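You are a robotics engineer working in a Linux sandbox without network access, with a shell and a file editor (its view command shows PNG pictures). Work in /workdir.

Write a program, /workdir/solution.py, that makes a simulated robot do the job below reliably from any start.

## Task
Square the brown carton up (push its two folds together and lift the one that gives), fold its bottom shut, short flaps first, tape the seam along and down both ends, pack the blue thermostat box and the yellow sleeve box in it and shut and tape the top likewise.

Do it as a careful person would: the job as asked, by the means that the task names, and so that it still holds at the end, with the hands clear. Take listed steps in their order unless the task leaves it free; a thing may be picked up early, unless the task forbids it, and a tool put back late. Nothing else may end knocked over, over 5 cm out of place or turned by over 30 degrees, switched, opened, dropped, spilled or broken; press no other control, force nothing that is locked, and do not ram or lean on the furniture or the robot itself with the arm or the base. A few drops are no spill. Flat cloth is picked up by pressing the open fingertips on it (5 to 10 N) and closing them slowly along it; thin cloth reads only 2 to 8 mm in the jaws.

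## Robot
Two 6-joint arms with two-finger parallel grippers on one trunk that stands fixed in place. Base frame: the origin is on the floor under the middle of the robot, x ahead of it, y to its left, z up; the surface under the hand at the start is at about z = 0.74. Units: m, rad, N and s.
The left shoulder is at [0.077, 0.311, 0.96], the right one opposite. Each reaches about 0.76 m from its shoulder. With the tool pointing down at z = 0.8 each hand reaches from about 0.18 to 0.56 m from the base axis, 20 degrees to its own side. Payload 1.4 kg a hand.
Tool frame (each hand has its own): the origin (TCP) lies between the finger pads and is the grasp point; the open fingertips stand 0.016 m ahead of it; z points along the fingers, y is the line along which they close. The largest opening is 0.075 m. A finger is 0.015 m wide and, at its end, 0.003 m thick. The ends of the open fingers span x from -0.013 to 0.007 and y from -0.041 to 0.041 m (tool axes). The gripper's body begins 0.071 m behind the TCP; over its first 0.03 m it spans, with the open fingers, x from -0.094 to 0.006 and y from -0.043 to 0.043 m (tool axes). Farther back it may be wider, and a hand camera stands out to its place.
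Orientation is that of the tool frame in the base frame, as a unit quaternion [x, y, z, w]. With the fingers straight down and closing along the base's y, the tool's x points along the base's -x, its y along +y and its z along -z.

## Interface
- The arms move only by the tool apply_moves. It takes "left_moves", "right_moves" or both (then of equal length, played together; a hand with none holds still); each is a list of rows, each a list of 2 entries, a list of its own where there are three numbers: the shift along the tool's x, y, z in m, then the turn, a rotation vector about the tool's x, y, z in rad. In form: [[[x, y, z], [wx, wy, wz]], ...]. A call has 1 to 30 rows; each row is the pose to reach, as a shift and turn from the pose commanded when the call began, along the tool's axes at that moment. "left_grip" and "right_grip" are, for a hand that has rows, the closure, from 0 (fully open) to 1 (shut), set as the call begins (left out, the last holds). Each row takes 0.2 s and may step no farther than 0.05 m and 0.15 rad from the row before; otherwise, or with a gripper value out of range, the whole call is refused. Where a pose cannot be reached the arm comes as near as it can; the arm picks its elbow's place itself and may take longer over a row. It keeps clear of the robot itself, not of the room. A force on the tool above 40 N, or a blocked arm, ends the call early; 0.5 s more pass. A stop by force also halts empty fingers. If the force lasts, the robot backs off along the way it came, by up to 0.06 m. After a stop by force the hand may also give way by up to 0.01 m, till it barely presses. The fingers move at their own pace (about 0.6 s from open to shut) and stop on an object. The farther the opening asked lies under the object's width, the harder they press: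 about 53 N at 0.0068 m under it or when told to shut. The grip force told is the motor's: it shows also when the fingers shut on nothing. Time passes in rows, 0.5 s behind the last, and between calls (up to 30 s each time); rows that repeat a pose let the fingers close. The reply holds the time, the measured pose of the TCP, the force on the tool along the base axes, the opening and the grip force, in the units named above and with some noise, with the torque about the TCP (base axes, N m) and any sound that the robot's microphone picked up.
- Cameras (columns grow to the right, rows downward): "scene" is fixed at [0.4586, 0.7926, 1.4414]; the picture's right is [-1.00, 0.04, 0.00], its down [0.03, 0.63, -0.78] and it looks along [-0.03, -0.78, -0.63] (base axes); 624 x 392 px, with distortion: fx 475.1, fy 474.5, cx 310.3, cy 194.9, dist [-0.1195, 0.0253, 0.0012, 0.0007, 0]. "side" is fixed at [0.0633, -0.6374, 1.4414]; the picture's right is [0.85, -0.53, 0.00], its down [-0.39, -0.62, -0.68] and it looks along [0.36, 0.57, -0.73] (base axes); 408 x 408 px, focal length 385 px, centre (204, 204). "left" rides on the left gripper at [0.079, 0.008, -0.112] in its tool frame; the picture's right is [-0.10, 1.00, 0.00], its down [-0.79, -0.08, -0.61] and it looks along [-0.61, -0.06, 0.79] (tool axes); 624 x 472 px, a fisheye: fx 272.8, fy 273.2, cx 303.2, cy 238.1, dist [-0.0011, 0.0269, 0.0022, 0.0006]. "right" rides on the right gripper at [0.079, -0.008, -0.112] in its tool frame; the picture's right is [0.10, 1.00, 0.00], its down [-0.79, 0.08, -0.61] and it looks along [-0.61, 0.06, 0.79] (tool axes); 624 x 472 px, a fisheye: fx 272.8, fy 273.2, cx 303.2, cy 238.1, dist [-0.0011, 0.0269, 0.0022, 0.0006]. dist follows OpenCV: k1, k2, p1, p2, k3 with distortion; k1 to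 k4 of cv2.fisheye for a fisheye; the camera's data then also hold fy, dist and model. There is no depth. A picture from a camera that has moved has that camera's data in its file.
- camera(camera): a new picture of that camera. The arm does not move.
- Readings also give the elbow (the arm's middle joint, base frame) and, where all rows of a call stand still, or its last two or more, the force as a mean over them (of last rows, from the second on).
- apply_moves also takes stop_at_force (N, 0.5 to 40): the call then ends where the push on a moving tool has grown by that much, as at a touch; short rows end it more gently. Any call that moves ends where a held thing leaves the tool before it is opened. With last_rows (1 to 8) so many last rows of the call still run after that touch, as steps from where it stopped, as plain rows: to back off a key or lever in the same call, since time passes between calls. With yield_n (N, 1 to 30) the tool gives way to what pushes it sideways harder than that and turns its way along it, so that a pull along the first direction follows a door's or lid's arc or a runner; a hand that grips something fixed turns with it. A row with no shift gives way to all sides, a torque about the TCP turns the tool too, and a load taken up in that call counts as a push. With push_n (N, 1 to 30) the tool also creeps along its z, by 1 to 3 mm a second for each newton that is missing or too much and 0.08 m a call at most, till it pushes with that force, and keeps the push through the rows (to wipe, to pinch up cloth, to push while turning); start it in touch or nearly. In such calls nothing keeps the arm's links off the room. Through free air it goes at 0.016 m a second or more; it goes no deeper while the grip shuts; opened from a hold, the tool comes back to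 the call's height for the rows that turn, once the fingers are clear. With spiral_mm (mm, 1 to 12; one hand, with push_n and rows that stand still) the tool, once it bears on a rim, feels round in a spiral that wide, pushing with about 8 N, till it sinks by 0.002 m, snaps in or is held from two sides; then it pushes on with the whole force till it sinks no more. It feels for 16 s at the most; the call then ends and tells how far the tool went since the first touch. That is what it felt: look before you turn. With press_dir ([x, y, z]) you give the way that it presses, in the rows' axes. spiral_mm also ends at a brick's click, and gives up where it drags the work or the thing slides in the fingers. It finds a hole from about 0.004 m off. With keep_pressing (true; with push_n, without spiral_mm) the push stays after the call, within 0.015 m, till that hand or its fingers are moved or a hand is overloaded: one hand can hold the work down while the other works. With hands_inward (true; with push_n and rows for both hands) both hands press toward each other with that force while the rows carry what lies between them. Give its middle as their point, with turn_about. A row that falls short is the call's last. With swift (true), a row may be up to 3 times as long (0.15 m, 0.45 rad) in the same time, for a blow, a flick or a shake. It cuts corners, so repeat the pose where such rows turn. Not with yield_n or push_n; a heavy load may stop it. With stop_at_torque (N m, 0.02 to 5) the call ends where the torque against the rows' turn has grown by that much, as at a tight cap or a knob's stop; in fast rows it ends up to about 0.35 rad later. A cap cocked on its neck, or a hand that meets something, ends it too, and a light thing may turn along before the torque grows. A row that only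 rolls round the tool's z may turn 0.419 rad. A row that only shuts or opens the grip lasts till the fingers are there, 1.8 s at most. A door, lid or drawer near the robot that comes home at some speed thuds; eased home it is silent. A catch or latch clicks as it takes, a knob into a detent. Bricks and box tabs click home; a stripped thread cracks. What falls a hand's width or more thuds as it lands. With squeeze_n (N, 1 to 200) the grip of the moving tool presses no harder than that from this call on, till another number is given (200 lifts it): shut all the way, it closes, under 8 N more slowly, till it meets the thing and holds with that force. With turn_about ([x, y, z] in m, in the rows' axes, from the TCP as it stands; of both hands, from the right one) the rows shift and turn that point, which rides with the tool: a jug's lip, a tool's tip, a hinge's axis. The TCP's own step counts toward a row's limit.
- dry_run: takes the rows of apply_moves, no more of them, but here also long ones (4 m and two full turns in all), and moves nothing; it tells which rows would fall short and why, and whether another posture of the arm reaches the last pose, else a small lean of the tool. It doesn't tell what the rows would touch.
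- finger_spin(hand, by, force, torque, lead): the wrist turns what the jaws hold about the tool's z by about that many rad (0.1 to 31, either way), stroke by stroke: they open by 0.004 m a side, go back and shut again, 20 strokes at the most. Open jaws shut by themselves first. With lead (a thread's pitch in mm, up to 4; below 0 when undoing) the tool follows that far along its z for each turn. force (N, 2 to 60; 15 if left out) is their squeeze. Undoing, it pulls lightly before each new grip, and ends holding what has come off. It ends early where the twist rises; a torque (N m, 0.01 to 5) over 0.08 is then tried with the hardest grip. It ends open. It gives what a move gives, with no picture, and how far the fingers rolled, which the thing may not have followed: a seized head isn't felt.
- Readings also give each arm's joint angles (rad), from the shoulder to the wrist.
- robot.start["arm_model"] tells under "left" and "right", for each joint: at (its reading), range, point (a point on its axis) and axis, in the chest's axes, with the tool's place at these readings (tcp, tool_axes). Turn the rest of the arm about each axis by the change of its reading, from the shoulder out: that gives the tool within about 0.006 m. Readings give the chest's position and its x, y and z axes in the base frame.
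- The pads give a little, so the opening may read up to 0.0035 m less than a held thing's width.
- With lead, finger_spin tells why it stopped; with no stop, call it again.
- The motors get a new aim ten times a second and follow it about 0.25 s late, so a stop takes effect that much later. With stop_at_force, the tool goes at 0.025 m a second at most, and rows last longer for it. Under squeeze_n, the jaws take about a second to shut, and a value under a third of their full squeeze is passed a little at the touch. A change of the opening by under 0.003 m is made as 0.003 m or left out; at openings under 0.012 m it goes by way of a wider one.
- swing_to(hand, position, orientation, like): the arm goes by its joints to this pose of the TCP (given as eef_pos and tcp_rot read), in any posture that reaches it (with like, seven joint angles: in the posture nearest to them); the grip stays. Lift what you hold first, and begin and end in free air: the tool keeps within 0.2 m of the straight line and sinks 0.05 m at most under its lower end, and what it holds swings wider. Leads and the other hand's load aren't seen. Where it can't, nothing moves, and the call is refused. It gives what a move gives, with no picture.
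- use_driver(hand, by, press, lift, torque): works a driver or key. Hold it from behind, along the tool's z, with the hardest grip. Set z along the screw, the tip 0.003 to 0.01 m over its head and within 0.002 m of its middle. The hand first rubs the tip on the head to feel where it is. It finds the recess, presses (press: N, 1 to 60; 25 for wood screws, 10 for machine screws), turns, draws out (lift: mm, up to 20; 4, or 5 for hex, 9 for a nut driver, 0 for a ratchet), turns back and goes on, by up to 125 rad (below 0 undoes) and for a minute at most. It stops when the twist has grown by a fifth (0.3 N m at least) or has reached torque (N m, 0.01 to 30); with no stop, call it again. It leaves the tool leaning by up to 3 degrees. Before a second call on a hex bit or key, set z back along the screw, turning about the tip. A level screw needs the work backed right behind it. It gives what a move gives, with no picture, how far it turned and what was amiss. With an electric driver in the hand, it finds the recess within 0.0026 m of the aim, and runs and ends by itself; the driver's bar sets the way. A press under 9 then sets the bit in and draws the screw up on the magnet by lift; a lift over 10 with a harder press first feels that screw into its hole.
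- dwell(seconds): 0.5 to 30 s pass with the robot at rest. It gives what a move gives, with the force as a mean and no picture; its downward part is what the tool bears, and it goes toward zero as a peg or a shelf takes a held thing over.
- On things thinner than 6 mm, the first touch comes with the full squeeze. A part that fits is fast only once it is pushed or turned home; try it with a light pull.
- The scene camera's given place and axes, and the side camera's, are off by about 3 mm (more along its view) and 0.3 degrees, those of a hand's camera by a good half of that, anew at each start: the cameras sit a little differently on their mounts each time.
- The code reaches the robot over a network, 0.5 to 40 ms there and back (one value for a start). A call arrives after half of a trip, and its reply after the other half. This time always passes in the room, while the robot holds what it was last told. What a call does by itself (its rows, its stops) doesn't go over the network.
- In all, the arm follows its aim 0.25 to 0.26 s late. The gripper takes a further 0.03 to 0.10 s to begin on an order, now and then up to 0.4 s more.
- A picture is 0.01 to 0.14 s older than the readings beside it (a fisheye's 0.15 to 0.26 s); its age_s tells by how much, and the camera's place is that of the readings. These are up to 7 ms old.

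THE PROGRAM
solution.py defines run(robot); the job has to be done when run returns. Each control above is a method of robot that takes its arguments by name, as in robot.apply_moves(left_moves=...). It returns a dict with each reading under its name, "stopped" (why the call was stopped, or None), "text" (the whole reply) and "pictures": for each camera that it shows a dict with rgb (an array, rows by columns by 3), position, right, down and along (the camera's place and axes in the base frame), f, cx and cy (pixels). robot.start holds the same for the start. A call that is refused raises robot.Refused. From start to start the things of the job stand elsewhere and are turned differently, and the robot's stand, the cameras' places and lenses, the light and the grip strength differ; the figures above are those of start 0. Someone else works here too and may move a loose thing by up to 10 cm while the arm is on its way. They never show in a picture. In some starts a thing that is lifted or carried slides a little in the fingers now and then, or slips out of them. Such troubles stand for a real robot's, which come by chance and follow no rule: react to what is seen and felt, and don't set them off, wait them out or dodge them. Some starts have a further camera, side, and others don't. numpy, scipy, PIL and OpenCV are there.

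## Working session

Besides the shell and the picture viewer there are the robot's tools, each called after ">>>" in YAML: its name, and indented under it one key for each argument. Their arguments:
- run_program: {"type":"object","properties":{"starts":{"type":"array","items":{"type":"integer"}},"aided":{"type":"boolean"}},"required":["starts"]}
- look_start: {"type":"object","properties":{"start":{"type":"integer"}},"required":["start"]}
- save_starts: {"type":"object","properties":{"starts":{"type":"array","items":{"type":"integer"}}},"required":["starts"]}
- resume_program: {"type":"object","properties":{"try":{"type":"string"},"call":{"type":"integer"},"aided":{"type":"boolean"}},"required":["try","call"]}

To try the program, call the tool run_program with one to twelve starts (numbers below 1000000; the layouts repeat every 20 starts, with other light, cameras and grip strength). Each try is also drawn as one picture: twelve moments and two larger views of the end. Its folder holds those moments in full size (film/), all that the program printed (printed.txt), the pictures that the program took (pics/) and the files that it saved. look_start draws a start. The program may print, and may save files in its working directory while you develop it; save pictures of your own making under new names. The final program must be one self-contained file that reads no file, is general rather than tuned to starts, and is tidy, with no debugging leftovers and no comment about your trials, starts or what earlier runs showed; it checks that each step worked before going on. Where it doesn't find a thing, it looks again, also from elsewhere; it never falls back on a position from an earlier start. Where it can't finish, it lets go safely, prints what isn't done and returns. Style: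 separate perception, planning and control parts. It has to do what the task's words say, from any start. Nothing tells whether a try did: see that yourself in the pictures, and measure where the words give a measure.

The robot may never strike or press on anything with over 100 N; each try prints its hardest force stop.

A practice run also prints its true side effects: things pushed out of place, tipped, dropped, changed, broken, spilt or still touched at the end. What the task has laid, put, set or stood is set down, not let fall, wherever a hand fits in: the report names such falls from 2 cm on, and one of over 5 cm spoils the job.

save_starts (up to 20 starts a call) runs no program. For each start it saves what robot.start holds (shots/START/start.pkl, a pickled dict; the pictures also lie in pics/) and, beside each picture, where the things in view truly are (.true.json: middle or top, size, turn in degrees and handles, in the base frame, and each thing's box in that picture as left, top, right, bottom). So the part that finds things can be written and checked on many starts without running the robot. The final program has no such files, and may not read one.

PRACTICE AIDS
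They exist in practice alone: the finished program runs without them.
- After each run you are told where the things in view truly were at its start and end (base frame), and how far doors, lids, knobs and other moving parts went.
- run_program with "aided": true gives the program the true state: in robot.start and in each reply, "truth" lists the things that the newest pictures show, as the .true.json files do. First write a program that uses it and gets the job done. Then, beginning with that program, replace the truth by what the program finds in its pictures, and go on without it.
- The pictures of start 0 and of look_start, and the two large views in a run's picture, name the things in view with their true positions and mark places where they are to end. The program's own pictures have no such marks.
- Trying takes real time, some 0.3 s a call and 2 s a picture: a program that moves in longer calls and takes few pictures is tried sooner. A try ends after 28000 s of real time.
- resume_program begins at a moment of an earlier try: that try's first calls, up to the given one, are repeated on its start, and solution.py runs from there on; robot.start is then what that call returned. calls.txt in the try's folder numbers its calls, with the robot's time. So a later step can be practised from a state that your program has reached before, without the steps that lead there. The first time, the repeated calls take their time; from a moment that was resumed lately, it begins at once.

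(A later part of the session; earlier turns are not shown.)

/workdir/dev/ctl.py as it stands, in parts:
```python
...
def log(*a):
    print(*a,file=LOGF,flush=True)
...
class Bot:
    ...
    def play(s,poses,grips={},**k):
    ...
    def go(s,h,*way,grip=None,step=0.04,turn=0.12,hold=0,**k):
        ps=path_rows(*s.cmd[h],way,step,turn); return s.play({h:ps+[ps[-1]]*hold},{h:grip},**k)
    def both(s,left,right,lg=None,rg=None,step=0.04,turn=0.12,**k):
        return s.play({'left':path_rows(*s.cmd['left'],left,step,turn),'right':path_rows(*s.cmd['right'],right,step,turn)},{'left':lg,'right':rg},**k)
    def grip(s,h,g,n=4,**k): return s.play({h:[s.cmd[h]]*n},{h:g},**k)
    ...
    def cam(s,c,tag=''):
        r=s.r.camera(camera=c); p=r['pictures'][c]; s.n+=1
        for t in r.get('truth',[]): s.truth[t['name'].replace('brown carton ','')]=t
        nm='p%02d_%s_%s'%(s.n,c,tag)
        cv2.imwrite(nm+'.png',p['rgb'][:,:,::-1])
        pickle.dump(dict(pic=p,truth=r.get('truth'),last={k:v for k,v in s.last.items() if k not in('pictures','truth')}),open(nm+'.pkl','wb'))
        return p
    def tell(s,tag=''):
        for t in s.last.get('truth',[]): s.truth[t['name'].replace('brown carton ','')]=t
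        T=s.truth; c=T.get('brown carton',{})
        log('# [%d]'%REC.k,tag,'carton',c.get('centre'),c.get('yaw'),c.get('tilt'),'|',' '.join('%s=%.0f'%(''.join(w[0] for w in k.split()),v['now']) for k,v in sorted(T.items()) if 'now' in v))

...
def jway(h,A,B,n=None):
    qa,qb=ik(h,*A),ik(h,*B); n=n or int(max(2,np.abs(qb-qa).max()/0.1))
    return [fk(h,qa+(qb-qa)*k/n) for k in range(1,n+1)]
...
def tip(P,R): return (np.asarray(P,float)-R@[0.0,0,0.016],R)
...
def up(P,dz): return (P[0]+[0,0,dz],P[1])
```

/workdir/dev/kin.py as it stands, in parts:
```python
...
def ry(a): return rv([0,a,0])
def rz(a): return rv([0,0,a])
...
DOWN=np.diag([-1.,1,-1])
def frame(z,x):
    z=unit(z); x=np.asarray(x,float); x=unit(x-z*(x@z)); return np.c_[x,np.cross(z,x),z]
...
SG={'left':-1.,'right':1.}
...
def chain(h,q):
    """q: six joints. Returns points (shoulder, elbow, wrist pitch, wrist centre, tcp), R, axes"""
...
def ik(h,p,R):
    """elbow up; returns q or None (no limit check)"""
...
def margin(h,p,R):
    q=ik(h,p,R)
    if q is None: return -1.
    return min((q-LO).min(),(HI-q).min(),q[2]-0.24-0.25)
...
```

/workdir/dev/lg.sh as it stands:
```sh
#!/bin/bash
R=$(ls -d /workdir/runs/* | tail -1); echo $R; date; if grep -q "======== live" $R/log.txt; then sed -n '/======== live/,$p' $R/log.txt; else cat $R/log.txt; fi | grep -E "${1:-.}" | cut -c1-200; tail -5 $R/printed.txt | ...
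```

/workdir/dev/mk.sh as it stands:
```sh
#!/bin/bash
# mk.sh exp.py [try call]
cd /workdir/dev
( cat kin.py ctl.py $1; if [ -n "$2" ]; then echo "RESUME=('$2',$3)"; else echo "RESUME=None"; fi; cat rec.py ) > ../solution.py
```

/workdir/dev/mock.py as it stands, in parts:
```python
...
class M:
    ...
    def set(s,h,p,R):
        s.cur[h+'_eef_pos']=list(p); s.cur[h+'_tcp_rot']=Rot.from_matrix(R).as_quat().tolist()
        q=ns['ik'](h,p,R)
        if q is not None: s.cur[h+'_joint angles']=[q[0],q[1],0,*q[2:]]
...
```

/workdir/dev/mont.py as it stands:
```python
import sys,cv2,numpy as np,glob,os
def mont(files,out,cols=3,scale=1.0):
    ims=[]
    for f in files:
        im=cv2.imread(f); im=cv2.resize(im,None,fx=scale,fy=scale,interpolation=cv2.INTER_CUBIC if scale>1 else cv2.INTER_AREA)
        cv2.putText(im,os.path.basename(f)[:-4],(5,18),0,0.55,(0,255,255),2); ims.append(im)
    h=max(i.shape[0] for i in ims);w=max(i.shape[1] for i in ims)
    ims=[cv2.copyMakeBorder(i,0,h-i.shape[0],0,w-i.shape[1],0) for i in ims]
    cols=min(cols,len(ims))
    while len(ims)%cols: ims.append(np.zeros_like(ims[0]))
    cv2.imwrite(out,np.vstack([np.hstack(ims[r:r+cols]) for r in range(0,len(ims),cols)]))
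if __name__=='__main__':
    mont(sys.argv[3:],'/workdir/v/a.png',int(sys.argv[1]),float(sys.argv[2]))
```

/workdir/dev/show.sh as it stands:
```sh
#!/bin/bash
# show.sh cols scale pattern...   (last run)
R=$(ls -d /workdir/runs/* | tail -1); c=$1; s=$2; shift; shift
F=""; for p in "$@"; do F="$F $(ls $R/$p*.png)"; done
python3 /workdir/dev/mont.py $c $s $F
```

```bash
cd /workdir/dev; ./lg.sh ; ./show.sh 4 0.8 p30 p31 p32 p35 p36
```

```text
/workdir/runs/016_start19
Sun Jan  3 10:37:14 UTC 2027
======== live from call 58
 l [59] t=72.1 p [ 0.3862 -0.016   0.9096] err [  0.7   9.7 -14.6] [4.8 1.4 1.8] F [1.2, 5.4, -3.1] w 0.0
 r [59] t=72.1 p [ 0.3895 -0.2626  0.9072] err [  7.7  -7.  -10. ] [-3.2 -0.6 -2.2] F [3.0, -9.6, -3.7] w 0.0749
# [60] carry carton [0.392, -0.138, 0.826] -84.0 4 | bbf=0 btf=0 bw=86 fbf=0 ftf=0 lbf=0 ltf=1 lw=94 rbf=-0 rtf=-0 rw=94
     walls [0.381, -0.032, 0.91] [0.403, -0.244, 0.896]
 l [61] t=75.0 p [ 0.3881 -0.0215  0.9163] err [ 2.6  4.2 -7.9] [2.9 0.6 1.2] F [0.4, 4.2, -0.4] w 0.0
 r [61] t=75.0 p [ 0.3869 -0.2572  0.9157] err [ 2.9 -1.6 -5.3] [-1.6 -0.6  0.2] F [-3.6, 0.3, 0.6] w 0.0749
# [62] turn carton [0.387, -0.133, 0.786] -90.0 25 | bbf=0 btf=0 bw=66 fbf=1 ftf=0 lbf=0 ltf=1 lw=114 rbf=0 rtf=0 rw=114
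     walls [0.387, -0.038, 0.908] [0.387, -0.232, 0.818]
 l [63] t=78.0 p [ 0.3873 -0.023   0.9178] err [ 1.8  2.7 -6.4] [2.5 0.7 1. ] F [-1.2, 2.8, -1.9] w 0.0
 r [63] t=78.0 p [ 0.3885 -0.256   0.9187] err [ 0.7 -0.4 -4.5] [-0.8 -0.6  0. ] F [-3.2, 2.1, 1.3] w 0.0746
# [64] turn carton [0.393, -0.144, 0.776] -97.0 19 | bbf=0 btf=0 bw=70 fbf=1 ftf=0 lbf=0 ltf=1 lw=110 rbf=0 rtf=0 rw=110
     walls [0.406, -0.043, 0.887] [0.38, -0.244, 0.818]
 l [65] t=81.0 p [ 0.3862 -0.0255  0.9204] err [ 0.7  0.2 -3.8] [1.6 0.6 0.4] F [-1.0, 1.7, -1.4] w 0.0
 r [65] t=81.0 p [ 0.3941 -0.2548  0.9221] err [ 1.9  0.8 -1.1] [-0.1 -0.9 -0.3] F [-6.1, 1.4, 4.0] w 0.0746
# [66] turn carton [0.392, -0.137, 0.742] -97.0 0 | bbf=0 btf=0 bw=106 fbf=1 ftf=0 lbf=0 ltf=1 lw=74 rbf=0 rtf=0 rw=74
     walls [0.403, -0.051, 0.816] [0.377, -0.263, 0.815]
 l [67] t=83.0 p [0.3887 0.0124 0.9239] err [ 3.2 -1.9 -0.3] [0.8 0.2 0.7] F [1.5, -1.2, -1.6] w 0.0
 r [67] t=83.0 p [ 0.398  -0.2138  0.9285] err [5.8 1.8 5.3] [ 2.2 -2.5 -1. ] F [5.8, -3.1, 5.0] w 0.0749
# [68] carry carton [0.392, -0.137, 0.742] -97.0 0 | bbf=0 btf=3 bw=90 fbf=1 ftf=0 lbf=0 ltf=1 lw=90 rbf=0 rtf=0 rw=90
     walls [0.406, -0.031, 0.819] [0.379, -0.243, 0.819]
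 l [69] t=85.3 p [0.3874 0.0133 0.8823] err [ 1.9 -1.   1.1] [0.8 0.5 0.5] F [-0.1, -0.1, 2.8] w 0.0
 r [69] t=85.3 p [ 0.4097 -0.2082  0.9216] err [17.5  7.4 41.4] [10.6 -5.9 -4.7] F [2.6, 0.9, 26.4] w 0.0746
# [70] down carton [0.393, -0.137, 0.746] -97.0 5 | bbf=0 btf=12 bw=85 fbf=1 ftf=0 lbf=0 ltf=1 lw=95 rbf=0 rtf=0 rw=95
     walls [0.413, -0.026, 0.822] [0.387, -0.238, 0.823]
 l [71] t=87.5 p [0.388  0.0515 0.8822] err [ 2.5 -0.8  1. ] [0.8 0.3 0.6] F [3.3, -1.2, -2.1] w 0.0
 r [71] t=87.5 p [ 0.4068 -0.2464  0.9188] err [14.6  7.2 38.6] [ 9.  -3.9 -5. ] F [-1.5, -1.6, 24.6] w 0.0742
# [73] free carton [0.393, -0.137, 0.746] -97.0 5 | bbf=0 btf=11 bw=100 fbf=1 ftf=0 lbf=0 ltf=1 lw=80 rbf=0 rtf=0 rw=80
     walls [0.41, -0.046, 0.822] [0.384, -0.258, 0.821]
```

View /workdir/v/a.png

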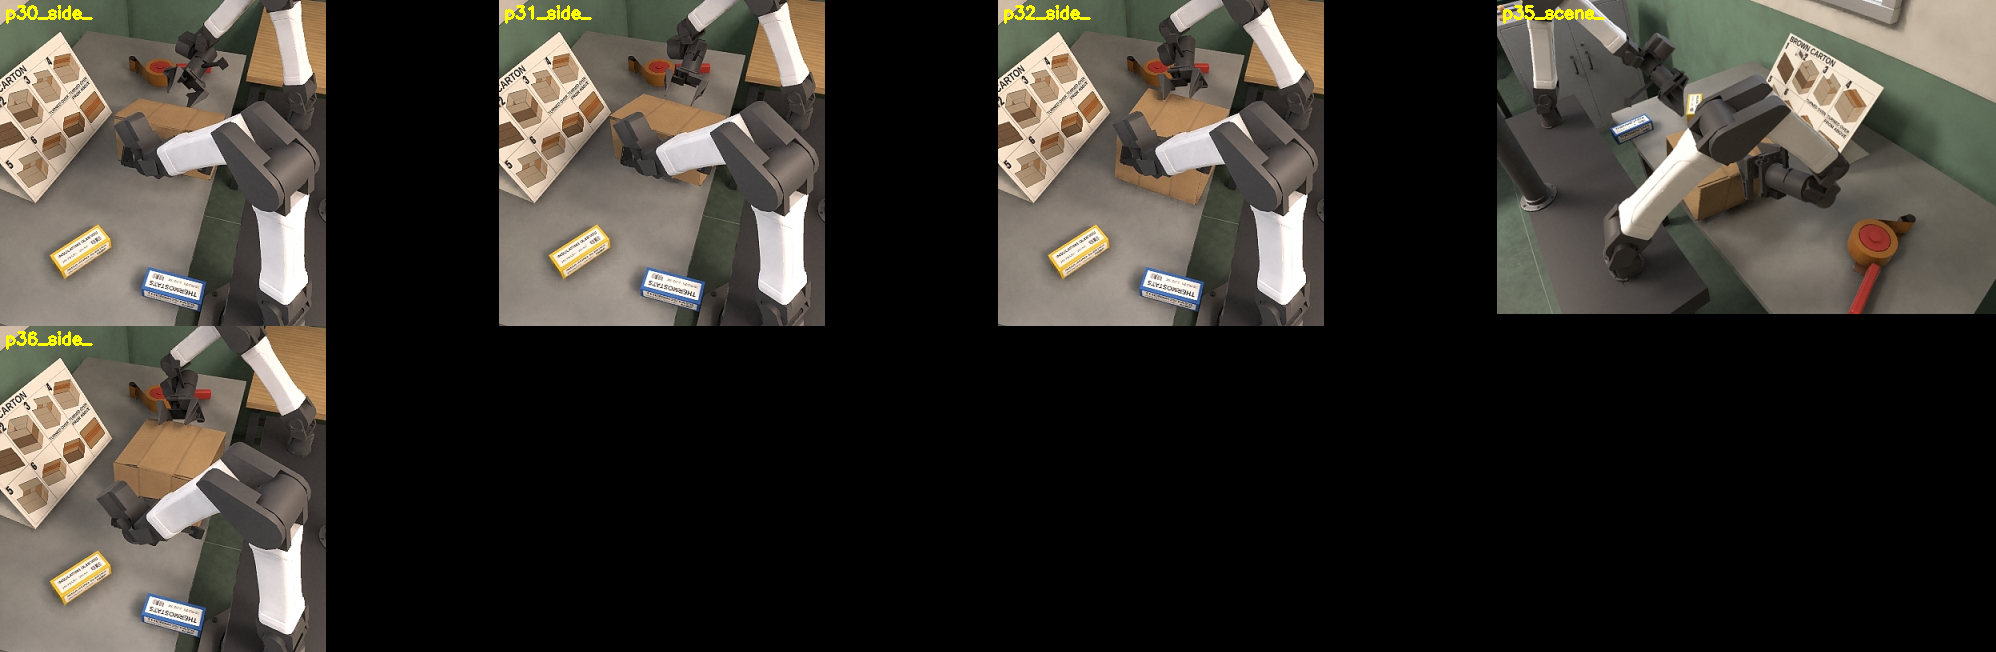

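```bash
cd /workdir/dev; cat > t.py <<'EOF'
exec(open('kin.py').read())
def grasp(h,c,phi,beta,delta,side,off=0.0):
    s=SG[h]; Q=ry(phi*D); a=Q[:,0]; w=Q[:,2]; inw=np.array([0,s,0.])
    d=a*np.cos(beta*D)+inw*np.sin(beta*D); z=d*np.cos(delta*D)-w*np.sin(delta*D)
    x=side*(w*np.cos(delta*D)+d*np.sin(delta*D))
    return np.array(c)-a*0.0505-inw*0.105-d*0.068+w*off,frame(z,x)
def clear(h,p,R):
    q=ik(h,p,R)
    if q is None: return -1
    P,_,_=chain(h,q); m=9
    for X,r in ((P[2],.045),(P[3],.04),(p+R@[.079,0,-.112],.015),(p+R@[-.07,0,-.085],.04)):
        dx=max(X[0]-0.14,0); dz=max(X[2]-0.92,0.89-X[2],0); m=min(m,np.hypot(dx,dz)-r,X[2]-0.74-r)
    return m
for xc in (0.37,0.42):
 for yc in (-0.15,-0.075,0):
  res=[]
  for beta in (0,20,35,50):
    b=(-9,)
    for delta in range(0,61,10):
      for side in (1,-1):
       for xe in (0.3,0.34,0.38):
        ms=[];cs=[]
        for h in SG:
            for c,phi in (([xc,yc,.815],0),([xc,yc,.86],20),([(xc+xe)/2,yc,.895],50),([xe,yc,.885],90),([xe,yc,.866],90)):
                P=grasp(h,c,phi,beta,delta,side); ms.append(margin(h,*P)); cs.append(clear(h,*P))
        sc=min(min(ms),min(cs)*8)
        if sc>b[0]: b=(round(sc,2),beta,delta,side,xe,round(min(ms),2),round(min(cs),3))
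    res.append(tuple(float(x) for x in b))
  print(xc,yc,*res)
EOF
python3 t.py
```

```text
0.37 -0.15 (-2.46, 0.0, 0.0, -1.0, 0.3, -2.46, -0.019) (-0.34, 20.0, 30.0, -1.0, 0.3, -0.34, -0.024) (-0.26, 35.0, 20.0, -1.0, 0.3, -0.21, -0.032) (-0.31, 50.0, 20.0, -1.0, 0.3, -0.31, -0.025)
0.37 -0.075 (-0.37, 0.0, 20.0, -1.0, 0.3, -0.37, -0.04) (-0.26, 20.0, 30.0, -1.0, 0.3, -0.26, -0.024) (-0.25, 35.0, 30.0, -1.0, 0.3, -0.25, -0.011) (-0.21, 50.0, 20.0, -1.0, 0.3, -0.18, -0.026)
0.37 0 (-0.3, 0.0, 10.0, -1.0, 0.34, -0.16, -0.037) (-0.22, 20.0, 30.0, -1.0, 0.3, -0.22, -0.024) (-0.16, 35.0, 30.0, -1.0, 0.3, -0.16, -0.011) (-0.17, 50.0, 30.0, -1.0, 0.3, -0.17, 0.012)
0.42 -0.15 (-2.71, 0.0, 0.0, 1.0, 0.3, -2.71, -0.04) (-0.34, 20.0, 30.0, -1.0, 0.3, -0.34, 0.012) (-0.21, 35.0, 20.0, -1.0, 0.3, -0.21, -0.015) (-0.25, 50.0, 10.0, -1.0, 0.34, -0.25, -0.01)
0.42 -0.075 (-0.37, 0.0, 20.0, -1.0, 0.3, -0.37, -0.02) (-0.25, 20.0, 30.0, -1.0, 0.3, -0.25, 0.008) (-0.25, 35.0, 30.0, -1.0, 0.3, -0.25, 0.014) (-0.15, 50.0, 20.0, -1.0, 0.3, -0.15, -0.004)
0.42 0 (-0.23, 0.0, 20.0, -1.0, 0.3, -0.23, -0.02) (-0.19, 20.0, 20.0, -1.0, 0.34, -0.14, -0.024) (-0.16, 35.0, 30.0, -1.0, 0.3, -0.16, 0.011) (-0.05, 50.0, 20.0, -1.0, 0.3, 0.03, -0.007)
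```

```bash
cd /workdir/dev; cat > t.py <<'EOF'
exec(open('kin.py').read())
def grasp(E,phi,bend,skew,side):
    Q=ry(phi*D); a=Q[:,0]; w=Q[:,2]
    H=np.array(E)-a*0.176+w*0.15
    Qf=ry((phi+bend)*D); d=Qf[:,0]; n=Qf[:,2]
    z=d*np.cos(skew*D)+np.array([0,1,0])*np.sin(skew*D)
    return H-d*0.062,frame(z,side*np.cross(n,z))
def clear(h,p,R):
    q=ik(h,p,R)
    if q is None: return -1
    P,_,_=chain(h,q); m=9
    for X,r in ((P[2],.045),(P[3],.04),(p+R@[.079,0,-.112],.015),(p+R@[-.07,0,-.085],.04)):
        dx=max(X[0]-0.14,0); dz=max(X[2]-0.92,0.89-X[2],0); m=min(m,np.hypot(dx,dz)-r,X[2]-0.74-r)
    return m
for h in SG:
 for xc in (0.37,0.42):
  for y in (-0.25,-0.15,-0.05):
   res=[]
   for b0 in (0,15,30):
    b=(-9,)
    for skew in range(-60,61,10):
      for side in (1,-1):
        ms=[];cs=[]
        for xe,phi,bend in ((xc+.125,0,b0),(xc+.08,20,b0/2),(.36,45,0),(.30,60,0),(.30,75,-5),(.30,90,-10)):
            P=grasp([xe,y,.74],phi,bend,skew,side); ms.append(margin(h,*P)); cs.append(clear(h,*P))
        sc=min(min(ms),min(cs)*8)
        if sc>b[0]: b=(round(sc,2),skew,side,round(min(ms),2),round(min(cs),3))
    res.append(tuple(float(x) for x in b))
   print(h,xc,y,*res)
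EOF
python3 t.py
```

```text
left 0.37 -0.25 (-0.36, -60.0, 1.0, 0.08, -0.045) (-0.18, -60.0, 1.0, 0.08, -0.022) (0.08, -60.0, 1.0, 0.08, 0.024)
left 0.37 -0.15 (-0.32, -50.0, -1.0, -0.32, -0.03) (-0.16, -50.0, 1.0, 0.4, -0.02) (0.19, -60.0, 1.0, 0.62, 0.024)
left 0.37 -0.05 (-0.36, -30.0, 1.0, -0.19, -0.045) (-0.14, -20.0, 1.0, 0.15, -0.017) (0.19, -60.0, 1.0, 0.31, 0.024)
left 0.42 -0.25 (-0.16, -60.0, 1.0, 0.08, -0.02) (-0.03, -60.0, 1.0, 0.08, -0.004) (0.08, -60.0, 1.0, 0.08, 0.048)
left 0.42 -0.15 (-0.21, -60.0, 1.0, -0.04, -0.026) (-0.06, -50.0, 1.0, 0.42, -0.008) (0.39, -50.0, 1.0, 0.55, 0.049)
left 0.42 -0.05 (-0.32, -60.0, -1.0, -0.32, 0.022) (-0.06, -40.0, 1.0, 0.32, -0.008) (0.4, -30.0, 1.0, 0.52, 0.05)
right 0.37 -0.25 (-0.12, 50.0, 1.0, -0.03, -0.015) (0.04, 50.0, 1.0, 0.13, 0.005) (0.26, 50.0, 1.0, 0.29, 0.032)
right 0.37 -0.15 (-0.32, -30.0, -1.0, -0.29, -0.04) (-0.09, 0.0, -1.0, 0.23, -0.011) (0.22, 0.0, -1.0, 0.29, 0.028)
right 0.37 -0.05 (-0.36, 0.0, -1.0, -0.23, -0.045) (-0.09, 0.0, -1.0, 0.08, -0.011) (0.2, 10.0, -1.0, 0.28, 0.025)
right 0.42 -0.25 (-0.16, -40.0, -1.0, -0.16, 0.015) (0.19, 50.0, 1.0, 0.19, 0.031) (0.31, 50.0, 1.0, 0.31, 0.075)
right 0.42 -0.15 (-0.35, -30.0, -1.0, -0.35, 0.005) (-0.0, -20.0, -1.0, 0.04, -0.0) (0.29, 0.0, -1.0, 0.29, 0.05)
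right 0.42 -0.05 (-0.36, 10.0, -1.0, -0.32, -0.045) (-0.06, 40.0, -1.0, 0.06, -0.008) (0.41, 20.0, -1.0, 0.45, 0.051)
```

```bash
cd /workdir/dev; cp exp5b.py exp7.py; cat >> exp7.py <<'EOF'
    # live from 35
    c=b.truth['back wall']; C=np.array(c['centre']); C[2]=0.74; Q=rz((b.truth['brown carton']['yaw']+90)*D)
    def st(tag,c='scene'):
        b.cam(c); b.tell(tag); log('     walls',b.truth['left wall']['centre'],b.truth['right wall']['centre'],b.truth['back wall']['centre'])
    def grasp(E,phi,bend,Y=np.eye(3),skew=-40,side=1):
        Q=Y@ry(phi*D); a=Q[:,0]; w=Q[:,2]
        H=np.array(E)-a*0.176+w*0.148
        Qf=Y@ry((phi+bend)*D); d=Qf[:,0]; n=Qf[:,2]
        z=d*np.cos(skew*D)+Y[:,1]*np.sin(skew*D)
        return H-d*0.06,frame(z,side*np.cross(n,z))
    E=W(0.1255,0,0); G=grasp(E,0,30,Q); pre=(G[0]+[-0.035,0,-0.018],G[1])
    b.go('left',tip(W(0,0.26,0.03),RL),tip(W(0,0.28,0.25),RL))
    b.go('right',(b.cmd['right'][0]+[0,-0.03,0.16],DOWN))
    b.go('left',*jway('left',b.cmd['left'],up(pre,0.1)),pre,grip=0); b.cam('left'); b.cam('scene')
    b.go('left',up(G,-0.018),G,step=0.01); b.cam('left'); st('in')
    b.grip('left',1,5); b.cam('left'); st('shut')
    ye=-0.12
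    for xe,y,phi,bend in ((.48,E[1],20,15),(.36,ye,45,0),(.30,ye,60,0),(.30,ye,75,0),(.30,ye,90,0)):
        b.go('left',grasp([xe,y,.74],phi,bend),step=0.012,turn=0.04); st(phi)
    b.cam('left'); b.grip('left',0,5); st('open'); b.go('left',up(b.cmd['left'],0.05)); st('free'); b.cam('side')
EOF
./mk.sh exp7.py 010_start19 35; python3 mock.py 19 | tail -n +3 | grep -v walls
```

```text
LOW MARGIN left -1.0 [ 0.448 -0.12   0.976] None
LOW MARGIN left -1.0 [ 0.448 -0.12   0.976] None
LOW MARGIN left -1.0 [ 0.448 -0.12   1.001] None
```

```bash
cd /workdir/dev; sed -i 's/skew=-40/skew=-48/; s/(.30,ye,75,0),(.30,ye,90,0)/(.30,ye,75,-3),(.30,ye,90,-6)/; s/ye=-0.12/ye=-0.10/; s/up(b.cmd\[.left.\],0.05)); st(.free.)/(b.cmd["left"][0]-b.cmd["left"][1][:,2]*0.05,b.cmd["left"][1])); st("free")/' exp7.py; ./mk.sh exp7.py 010_start19 35; python3 mock.py 19 | tail -n +3 | grep -v walls
```

```text
(no output)
```

>>> resume_program:
  try: "010_start19"
  call: 35
  aided: true

```text
start 19: the program ran to its end; ended at 84 s after 28 calls; force stops 0; side effects: none; picture: runs/017_start19/film.png
truly, at the start (base frame, m): brown carton middle [0.4, -0.152, 0.742], turned -87.0 degrees; blue thermostat box middle [0.406, 0.105, 0.76], turned -89.0 degrees; brown carton inside top [0.356, -0.154, 0.818], turned -87.0 degrees; yellow sleeve box middle [0.52, 0.207, 0.76], turned -124.0 degrees; brown carton left bottom flap middle [0.314, -0.127, 0.748], turned to 0.0 degrees (shut 90.0, open 0.0); brown carton front bottom flap middle [0.312, -0.157, 0.742], turned to 0.0 degrees (shut 90.0, open 0.0); brown carton left wall middle [0.399, -0.122, 0.748], turned to 2.0 degrees (shut 90.0, open 0.0); brown carton back bottom flap middle [0.32, -0.306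, 0.751], turned to 0.0 degrees (shut 90.0, open 0.0); brown carton left top flap middle [0.484, -0.118, 0.748], turned to 0.0 degrees (shut 90.0, open 0.0); brown carton back wall middle [0.408, -0.302, 0.751], turned to 178.0 degrees (shut 90.0, open 0.0); brown carton front top flap middle [0.489, -0.147, 0.742], turned to 0.0 degrees (shut 90.0, open 0.0); brown carton right bottom flap middle [0.325, -0.336, 0.744], turned to -0.0 degrees (shut 90.0, open 0.0); brown carton right wall middle [0.41, -0.332, 0.744], turned to 2.0 degrees (shut 90.0, open 0.0); brown carton back top flap middle [0.497, -0.297, 0.751], turned to 0.0 degrees (shut 90.0, open 0.0)
truly, at the end (base frame, m): brown carton middle [0.319, -0.037, 0.866], turned -90.0 degrees; blue thermostat box middle [0.28, 0.238, 0.76], turned 1.0 degrees; brown carton inside top [0.396, -0.037, 0.911], turned -90.0 degrees; yellow sleeve box middle [0.52, 0.207, 0.76], turned -124.0 degrees; brown carton back bottom flap middle [0.455, -0.108, 0.955], turned to 0.9 degrees (shut 90.0, open 0.0); brown carton left bottom flap middle [0.389, 0.034, 0.951], turned to 0.0 degrees (shut 90.0, open 0.0); brown carton front bottom flap middle [0.32, -0.037, 0.955], turned to 0.2 degrees (shut 90.0, open 0.0); brown carton right bottom flap middle [0.385, -0.18, 0.951], turned to -1.3 degrees (shut 90.0, open 0.0); brown carton back wall middle [0.455, -0.108, 0.866], turned to 118.1 degrees (shut 90.0, open 0.0); brown carton left wall middle [0.389, 0.034, 0.866], turned to 61.9 degrees (shut 90.0, open 0.0); brown carton right wall middle [0.386, -0.179, 0.866], turned to 61.9 degrees (shut 90.0, open 0.0); brown carton back top flap middle [0.455, -0.108, 0.778], turned to -0.1 degrees (shut 90.0, open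 0.0); red tape gun middle [0.515, -0.572, 0.769], turned 17.0 degrees; brown carton left top flap middle [0.389, 0.035, 0.782], turned to -1.1 degrees (shut 90.0, open 0.0); brown carton right top flap middle [0.386, -0.179, 0.782], turned to 0.3 degrees (shut 90.0, open 0.0); brown carton front top flap middle [0.32, -0.037, 0.778], turned to 1.6 degrees (shut 90.0, open 0.0)
truly, parts that move: brown carton left bottom flap turns from 90 (shut) to 0 (open) degrees: 0 at the start, 0 to 0 on the way, 0 at the end; brown carton front bottom flap turns from 90 (shut) to 0 (open) degrees: 0 at the start, 0 to 0.2 on the way, 0.2 at the end; brown carton left wall turns from 90 (shut) to 0 (open) degrees: 2 at the start, 2 to 74.2 on the way, 61.9 at the end; brown carton back bottom flap turns from 90 (shut) to 0 (open) degrees: 0 at the start, -18.2 to 10.5 on the way, 0.9 at the end; brown carton left top flap turns from 90 (shut) to 0 (open) degrees: 0 at the start, -2.1 to 1.3 on the way, -1.1 at the end; brown carton back wall turns from 90 (shut) to 0 (open) degrees: 178 at the start, 105.8 to 178 on the way, 118.1 at the end; brown carton front top flap turns from 90 (shut) to 0 (open) degrees: 0 at the start, 0 to 9.7 on the way, 1.6 at the end; brown carton right bottom flap turns from 90 (shut) to 0 (open) degrees: -0 at the start, -2.5 to -0 on the way, -1.3 at the end
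```

```bash
cd /workdir/dev; ./lg.sh ; ./show.sh 4 0.6 p15 p17 p19 p20 p22 p25 p26 p29
```

```text
/workdir/runs/017_start19
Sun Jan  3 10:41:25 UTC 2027
======== live from call 35
# [35] rel15 carton [0.401, -0.161, 0.742] -87.0 0 | bbf=0 btf=0 bw=106 fbf=0 ftf=0 lbf=0 ltf=1 lw=74 rbf=-0 rtf=-0 rw=74
 l [36] t=56.8 p [0.3889 0.0859 0.9994] err [ 2.5 -4.5  0.2] [0.6 0.5 0.5] F [-1.2, -1.1, -2.6] w 0.0
 r [37] t=60.3 p [ 0.4138 -0.4397  0.9504] err [ 0.2  1.5 -2.4] [-0.3 -0.  -0.1] F [8.1, -2.6, 1.8] w 0.0
 l [38] t=66.8 p [ 0.2687 -0.2087  0.9979] err [ 2.  -1.3 -2.1] [0.8 0.8 0.2] F [-1.0, 6.7, -0.4] w 0.0746
 l [39] t=67.9 p [ 0.2693 -0.2102  0.8984] err [ 2.6 -2.8 -1.6] [0.5 0.5 0.2] F [-0.1, 0.3, 0.9] w 0.0746
 l [42] t=69.7 p [ 0.3037 -0.2093  0.9149] err [ 2.  -1.9 -3.1] [0.3 0.4 0.4] F [-0.2, -0.2, -2.4] w 0.0746
# [44] in carton [0.401, -0.161, 0.742] -87.0 0 | bbf=0 btf=0 bw=106 fbf=0 ftf=0 lbf=0 ltf=1 lw=74 rbf=-0 rtf=-0 rw=74
     walls [0.396, -0.075, 0.816] [0.409, -0.288, 0.815] [0.404, -0.202, 0.89]
 l [45] t=71.7 p [ 0.3047 -0.2111  0.9209] err [ 3.  -3.7  2.9] [ 1.3 -1.7 -0.6] F [0.5, -0.2, -0.4] w 0.0032
# [47] shut carton [0.404, -0.154, 0.746] -87.0 4 | bbf=-18 btf=0 bw=110 fbf=0 ftf=4 lbf=0 ltf=1 lw=70 rbf=-0 rtf=0 rw=70
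     walls [0.406, -0.072, 0.819] [0.415, -0.286, 0.818] [0.417, -0.204, 0.89]
 l [48] t=73.3 p [ 0.3193 -0.1971  0.9722] err [ 3.2 -1.7 -1.5] [ 1.4 -0.9  0.3] F [-0.3, 1.0, -3.3] w 0.0026
# [49] 20 carton [0.37, -0.141, 0.782] -89.0 21 | bbf=-12 btf=0 bw=111 fbf=0 ftf=4 lbf=0 ltf=1 lw=69 rbf=-0 rtf=0 rw=69
     walls [0.395, -0.061, 0.849] [0.398, -0.274, 0.848] [0.423, -0.194, 0.916]
 l [50] t=75.6 p [ 0.2993 -0.1031  1.0098] err [ 1.5 -3.1 -1.7] [ 1.  -0.2  0. ] F [0.0, -0.7, -2.3] w 0.0026
# [51] 45 carton [0.299, -0.051, 0.816] -89.0 37 | bbf=-7 btf=0 bw=111 fbf=0 ftf=2 lbf=0 ltf=1 lw=69 rbf=-0 rtf=0 rw=69
     walls [0.342, 0.03, 0.873] [0.343, -0.184, 0.874] [0.386, -0.103, 0.931]
 l [52] t=77.6 p [ 0.3167 -0.1026  1.023 ] err [ 6.5 -2.6  4.6] [ 0.7 -2.1 -0.4] F [-2.5, 3.5, -1.0] w 0.0026
# [53] 60 carton [0.283, -0.043, 0.831] -90.0 47 | bbf=-10 btf=0 bw=115 fbf=0 ftf=4 lbf=0 ltf=1 lw=65 rbf=-0 rtf=0 rw=65
     walls [0.335, 0.033, 0.879] [0.334, -0.18, 0.88] [0.386, -0.104, 0.927]
 l [54] t=79.3 p [ 0.3911 -0.1077  1.0193] err [12.2 -7.7 13.9] [-1.3 -4.3 -0.6] F [-3.7, 3.2, 2.2] w 0.0026
# [55] 75 carton [0.312, -0.041, 0.853] -90.0 67 | bbf=1 btf=0 bw=119 fbf=0 ftf=10 lbf=0 ltf=-2 lw=61 rbf=-0 rtf=0 rw=61
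     walls [0.375, 0.031, 0.879] [0.373, -0.183, 0.883] [0.436, -0.111, 0.909]
 l [56] t=81.0 p [ 0.4549 -0.1093  0.9886] err [13.2 -9.3 12.9] [-2.2 -3.5  0.1] F [1.5, -1.6, 4.9] w 0.0026
# [57] 90 carton [0.328, -0.039, 0.867] -88.0 90 | bbf=10 btf=-0 bw=118 fbf=0 ftf=4 lbf=0 ltf=-1 lw=62 rbf=-2 rtf=0 rw=62
     walls [0.396, 0.034, 0.868] [0.399, -0.18, 0.866] [0.466, -0.106, 0.867]
 l [59] t=83.0 p [ 0.4448 -0.1021  0.9766] err [ 3.1 -2.1  0.9] [ 0.3 -0.1  0.2] F [-2.4, 2.8, -0.8] w 0.0749
# [60] open carton [0.319, -0.037, 0.866] -90.0 90 | bbf=1 btf=-0 bw=118 fbf=0 ftf=2 lbf=0 ltf=-1 lw=62 rbf=-1 rtf=0 rw=62
     walls [0.389, 0.034, 0.866] [0.386, -0.179, 0.866] [0.455, -0.108, 0.866]
 l [61] t=84.0 p [ 0.4434 -0.064   1.0075] err [ 5.2 -1.2 -1.4] [0.8 0.1 0.5] F [6.4, -5.0, 1.2] w 0.0749
# [62] free carton [0.319, -0.037, 0.866] -90.0 90 | bbf=1 btf=-0 bw=118 fbf=0 ftf=2 lbf=0 ltf=-1 lw=62 rbf=-1 rtf=0 rw=62
     walls [0.389, 0.034, 0.866] [0.386, -0.179, 0.866] [0.455, -0.108, 0.866]
```

View /workdir/v/a.png

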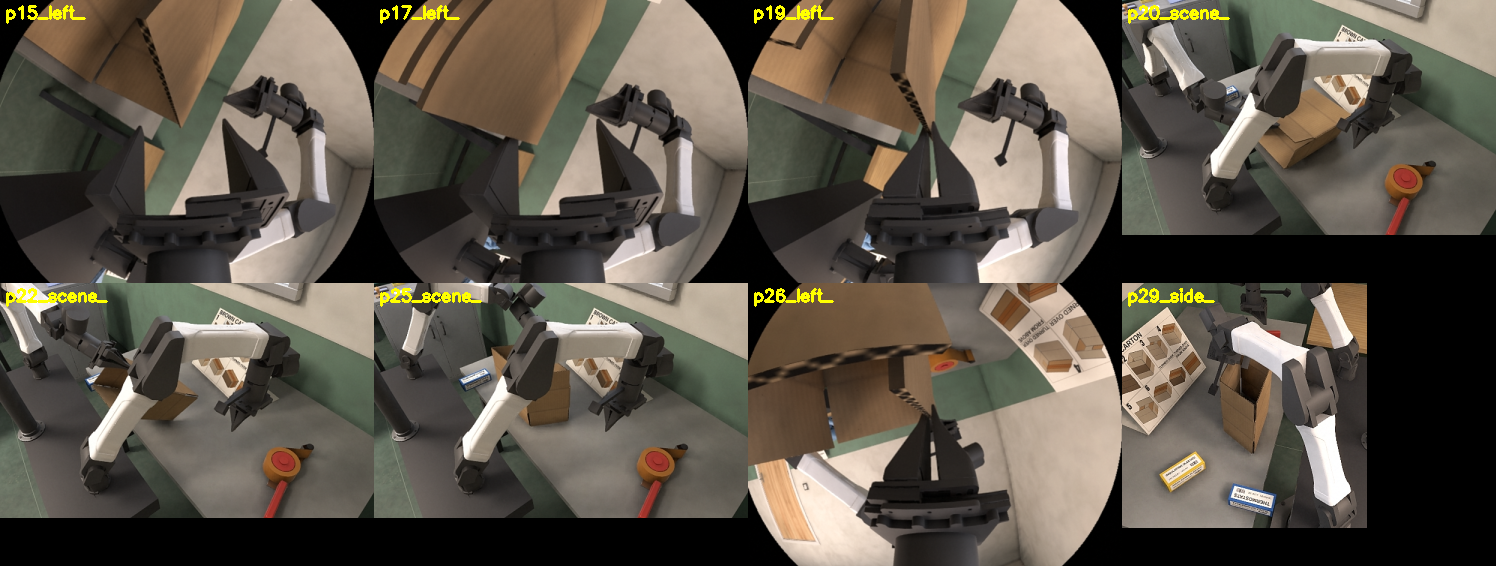

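```bash
cd /workdir/dev
cp exp7.py exp8.py; cat >> exp8.py <<'EOF'
    # live from 63
    T=b.truth; cl=np.array(T['left wall']['centre']); cr=np.array(T['right wall']['centre']); cl[2]=cr[2]=0.9165
    Rl=frame([0,-0.2,-1],[-1,0,0]); Rr=frame([0,0.2,-1],[-1,0,0])
    def fl(h,a,r=0.05):
        s=SG[h]; n=rz(-28*D*max(0,1-a/90))@[0,s,0]; c=(cl if s<0 else cr)+[-0.015,0,0]
        return tip(c+n*(r*np.sin(a*D)-0.006*np.cos(a*D))+[0,0,r*np.cos(a*D)+0.004*np.sin(a*D)],Rl if s<0 else Rr)
    b.both([(fl('left',-40)[0]+[0,0.03,0.05],Rl),fl('left',-30)],[(fl('right',-40)[0]+[0,-0.05,0.03],Rr),fl('right',-30)],1,1)
    def arc(a0,a1):
        A=np.linspace(a0,a1,int(abs(a1-a0)/6)+1)[1:]; b.play({h:[fl(h,a) for a in A] for h in SG}); b.cam('side'); st(a1)
    arc(-30,30); arc(30,60); arc(60,90); b.cam('left'); b.cam('right'); arc(90,20);  arc(20,120); b.cam('right'); arc(120,20); b.cam('right')
EOF
./mk.sh exp8.py 017_start19 63; python3 mock.py 19 | tail -n +3 | grep -v walls
```

```text
======== live from call 63
LOW MARGIN left -0.03560484830816857 [0.3978 0.0951 1.0179] [0.4239 0.6211 0.8669 1.5715 1.3911 0.4313]
```

```bash
cd /workdir/dev; sed -i 's/Rl=frame(\[0,-0.2,-1\]/Rl=frame([0.25,-0.2,-1]/; s/Rr=frame(\[0,0.2,-1\]/Rr=frame([0.25,0.2,-1]/' exp8.py; ./mk.sh exp8.py 017_start19 63; python3 mock.py 19 | tail -n +3 | grep -v walls
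```

```text
======== live from call 63
```

>>> resume_program:
  try: "017_start19"
  call: 63
  aided: true

```text
start 19: the program ran to its end; ended at 104 s after 23 calls; force stops 0; side effects: carton back bottom is still touched; picture: runs/018_start19/film.png
truly, at the start (base frame, m): brown carton middle [0.4, -0.152, 0.742], turned -87.0 degrees; blue thermostat box middle [0.406, 0.105, 0.76], turned -89.0 degrees; brown carton inside top [0.356, -0.154, 0.818], turned -87.0 degrees; yellow sleeve box middle [0.52, 0.207, 0.76], turned -124.0 degrees; brown carton left bottom flap middle [0.314, -0.127, 0.748], turned to 0.0 degrees (shut 90.0, open 0.0); brown carton front bottom flap middle [0.312, -0.157, 0.742], turned to 0.0 degrees (shut 90.0, open 0.0); brown carton left wall middle [0.399, -0.122, 0.748], turned to 2.0 degrees (shut 90.0, open 0.0); brown carton back bottom flap middle [0.32, -0.306, 0.751], turned to 0.0 degrees (shut 90.0, open 0.0); brown carton left top flap middle [0.484, -0.118, 0.748], turned to 0.0 degrees (shut 90.0, open 0.0); brown carton back wall middle [0.408, -0.302, 0.751], turned to 178.0 degrees (shut 90.0, open 0.0); brown carton front top flap middle [0.489, -0.147, 0.742], turned to 0.0 degrees (shut 90.0, open 0.0); brown carton right bottom flap middle [0.325, -0.336, 0.744], turned to -0.0 degrees (shut 90.0, open 0.0); brown carton right wall middle [0.41, -0.332, 0.744], turned to 2.0 degrees (shut 90.0, open 0.0); brown carton back top flap middle [0.497, -0.297, 0.751], turned to 0.0 degrees (shut 90.0, open 0.0)
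truly, at the end (base frame, m): brown carton middle [0.295, -0.072, 0.867], turned -43.0 degrees; blue thermostat box middle [0.28, 0.238, 0.76], turned 1.0 degrees; brown carton inside top [0.347, -0.017, 0.912], turned -43.0 degrees; yellow sleeve box middle [0.52, 0.207, 0.76], turned -124.0 degrees; brown carton left bottom flap middle [0.294, 0.004, 0.953], turned to 4.9 degrees (shut 90.0, open 0.0); brown carton right bottom flap middle [0.447, -0.136, 0.951], turned to 7.3 degrees (shut 90.0, open 0.0); brown carton back bottom flap middle [0.448, -0.058, 0.956], turned to -3.2 degrees (shut 90.0, open 0.0); brown carton front bottom flap middle [0.294, -0.074, 0.956], turned to -1.5 degrees (shut 90.0, open 0.0); brown carton right wall middle [0.447, -0.139, 0.866], turned to 47.3 degrees (shut 90.0, open 0.0); brown carton left wall middle [0.294, 0.009, 0.868], turned to 47.3 degrees (shut 90.0, open 0.0); brown carton back wall middle [0.447, -0.059, 0.867], turned to 132.7 degrees (shut 90.0, open 0.0); brown carton right top flap middle [0.447, -0.139, 0.781], turned to -1.4 degrees (shut 90.0, open 0.0); brown carton left top flap middle [0.294, 0.011, 0.783], turned to -1.1 degrees (shut 90.0, open 0.0); brown carton front top flap middle [0.291, -0.075, 0.778], turned to -8.5 degrees (shut 90.0, open 0.0); brown carton back top flap middle [0.446, -0.058, 0.778], turned to 1.1 degrees (shut 90.0, open 0.0); leaflet middle [0.773, -0.123, 0.873], turned -98.0 degrees
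truly, parts that move: brown carton left bottom flap turns from 90 (shut) to 0 (open) degrees: 0 at the start, 0 to 18.8 on the way, 4.9 at the end; brown carton front bottom flap turns from 90 (shut) to 0 (open) degrees: 0 at the start, -14.2 to 0.2 on the way, -1.5 at the end; brown carton left wall turns from 90 (shut) to 0 (open) degrees: 2 at the start, 2 to 74.2 on the way, 47.3 at the end; brown carton back bottom flap turns from 90 (shut) to 0 (open) degrees: 0 at the start, -18.2 to 10.5 on the way, -3.2 at the end; brown carton left top flap turns from 90 (shut) to 0 (open) degrees: 0 at the start, -2.1 to 1.3 on the way, -1.1 at the end; brown carton back wall turns from 90 (shut) to 0 (open) degrees: 178 at the start, 105.8 to 178 on the way, 132.7 at the end; brown carton front top flap turns from 90 (shut) to 0 (open) degrees: 0 at the start, -24.4 to 9.7 on the way, -8.5 at the end; brown carton right bottom flap turns from 90 (shut) to 0 (open) degrees: -0 at the start, -2.5 to 27.3 on the way, 7.3 at the end
```

```bash
cd /workdir/dev; ./lg.sh ; ./show.sh 4 0.65 p30 p32 p34 p36 p37 p38 p42 p45
```

```text
/workdir/runs/018_start19
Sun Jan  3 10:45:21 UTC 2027
======== live from call 63
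 l [64] t=88.2 p [0.389  0.0603 0.9745] err [ 0.5 -0.8  1.5] [0.2 0.3 0.1] F [-0.8, 0.5, 2.5] w 0.0
 r [64] t=88.2 p [ 0.3472 -0.2056  0.9719] err [-1.7  0.5 -1.1] [-0.4  0.   0.3] F [-0.5, -0.3, 1.2] w 0.0
 l [65] t=90.7 p [0.3673 0.029  0.977 ] err [ 3.4 10.7 -0. ] [ 3.2 -0.3  0.1] F [-3.1, 8.5, -2.1] w 0.0
 r [65] t=90.7 p [ 0.373  -0.1703  0.9729] err [-0.5 -7.  -4.1] [-2.5  0.1 -0.1] F [-5.2, -7.0, 3.4] w 0.0
# [67] 30 carton [0.307, -0.058, 0.866] -83.0 90 | bbf=-4 btf=0 bw=114 fbf=-1 ftf=1 lbf=9 ltf=-1 lw=66 rbf=14 rtf=0 rw=66
     walls [0.368, 0.025, 0.866] [0.392, -0.187, 0.866] [0.453, -0.103, 0.866]
 l [68] t=92.3 p [0.3656 0.0216 0.9587] err [ 1.9 24.3 -1.5] [ 6.7 -0.1 -0.1] F [2.6, 8.8, 7.0] w 0.0
 r [68] t=92.3 p [ 0.3679 -0.165   0.9551] err [ -5.8 -22.7  -5.1] [-6.5  0.8 -0.4] F [0.2, -9.3, 9.9] w 0.0
# [70] 60 carton [0.301, -0.06, 0.866] -79.0 90 | bbf=-9 btf=0 bw=118 fbf=-4 ftf=1 lbf=14 ltf=-1 lw=62 rbf=22 rtf=0 rw=62
     walls [0.355, 0.023, 0.866] [0.393, -0.186, 0.866] [0.448, -0.103, 0.866]
 l [71] t=93.9 p [0.3718 0.0218 0.9369] err [ 1.6 34.8  1.2] [ 9.1 -0.7  0.1] F [1.7, 11.3, 12.1] w 0.0
 r [71] t=93.9 p [ 0.3596 -0.1668  0.9342] err [ -7.6 -34.8  -1.5] [-9.7  0.9 -1. ] F [-0.6, -13.0, 19.5] w 0.0
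# [73] 90 carton [0.3, -0.06, 0.866] -79.0 90 | bbf=-12 btf=0 bw=118 fbf=-7 ftf=1 lbf=19 ltf=-1 lw=62 rbf=27 rtf=0 rw=62
     walls [0.354, 0.023, 0.866] [0.394, -0.186, 0.866] [0.447, -0.103, 0.866]
 l [76] t=96.7 p [0.3698 0.0239 0.9801] err [ 3.9 -2.5  0. ] [0.8 0.3 0.6] F [3.8, -2.6, 1.5] w 0.0
 r [76] t=96.7 p [ 0.3732 -0.1706  0.9756] err [ 1.8  0.8 -4.5] [-0.7 -0.  -0.3] F [4.0, 2.0, 1.1] w 0.0
# [78] 20 carton [0.296, -0.086, 0.866] -55.0 90 | bbf=-2 btf=0 bw=122 fbf=-2 ftf=0 lbf=6 ltf=-1 lw=58 rbf=9 rtf=0 rw=58
     walls [0.311, 0.007, 0.866] [0.433, -0.168, 0.866] [0.448, -0.075, 0.866]
 l [79] t=100.5 p [ 0.3676 -0.0092  0.9235] err [-2.6  0.1 13.3] [-0.1  0.8 -0.2] F [-5.1, 6.5, 22.6] w 0.0
 r [79] t=100.5 p [ 0.3782 -0.1261  0.9219] err [11.   9.6 11.7] [ 3.2 -2.8 -0.7] F [0.6, -5.4, 31.0] w 0.0
# [81] 120 carton [0.305, -0.037, 0.862] -44.0 86 | bbf=-14 btf=4 bw=161 fbf=-14 ftf=-24 lbf=6 ltf=-1 lw=19 rbf=16 rtf=-4 rw=19
     walls [0.3, 0.008, 0.864] [0.449, -0.142, 0.864] [0.444, -0.098, 0.866]
 l [83] t=104.3 p [0.3699 0.0248 0.9791] err [ 4.  -1.6 -1. ] [1.  0.2 0.6] F [2.6, -2.7, 0.4] w 0.0
 r [83] t=104.3 p [ 0.374  -0.17    0.9751] err [ 2.6  1.4 -5. ] [-0.7 -0.  -0.3] F [3.8, 1.7, 0.7] w 0.0
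# [85] 20 carton [0.295, -0.072, 0.867] -43.0 89 | bbf=-3 btf=1 bw=133 fbf=-2 ftf=-8 lbf=5 ltf=-1 lw=47 rbf=7 rtf=-1 rw=47
     walls [0.294, 0.009, 0.868] [0.447, -0.139, 0.866] [0.447, -0.059, 0.867]
```

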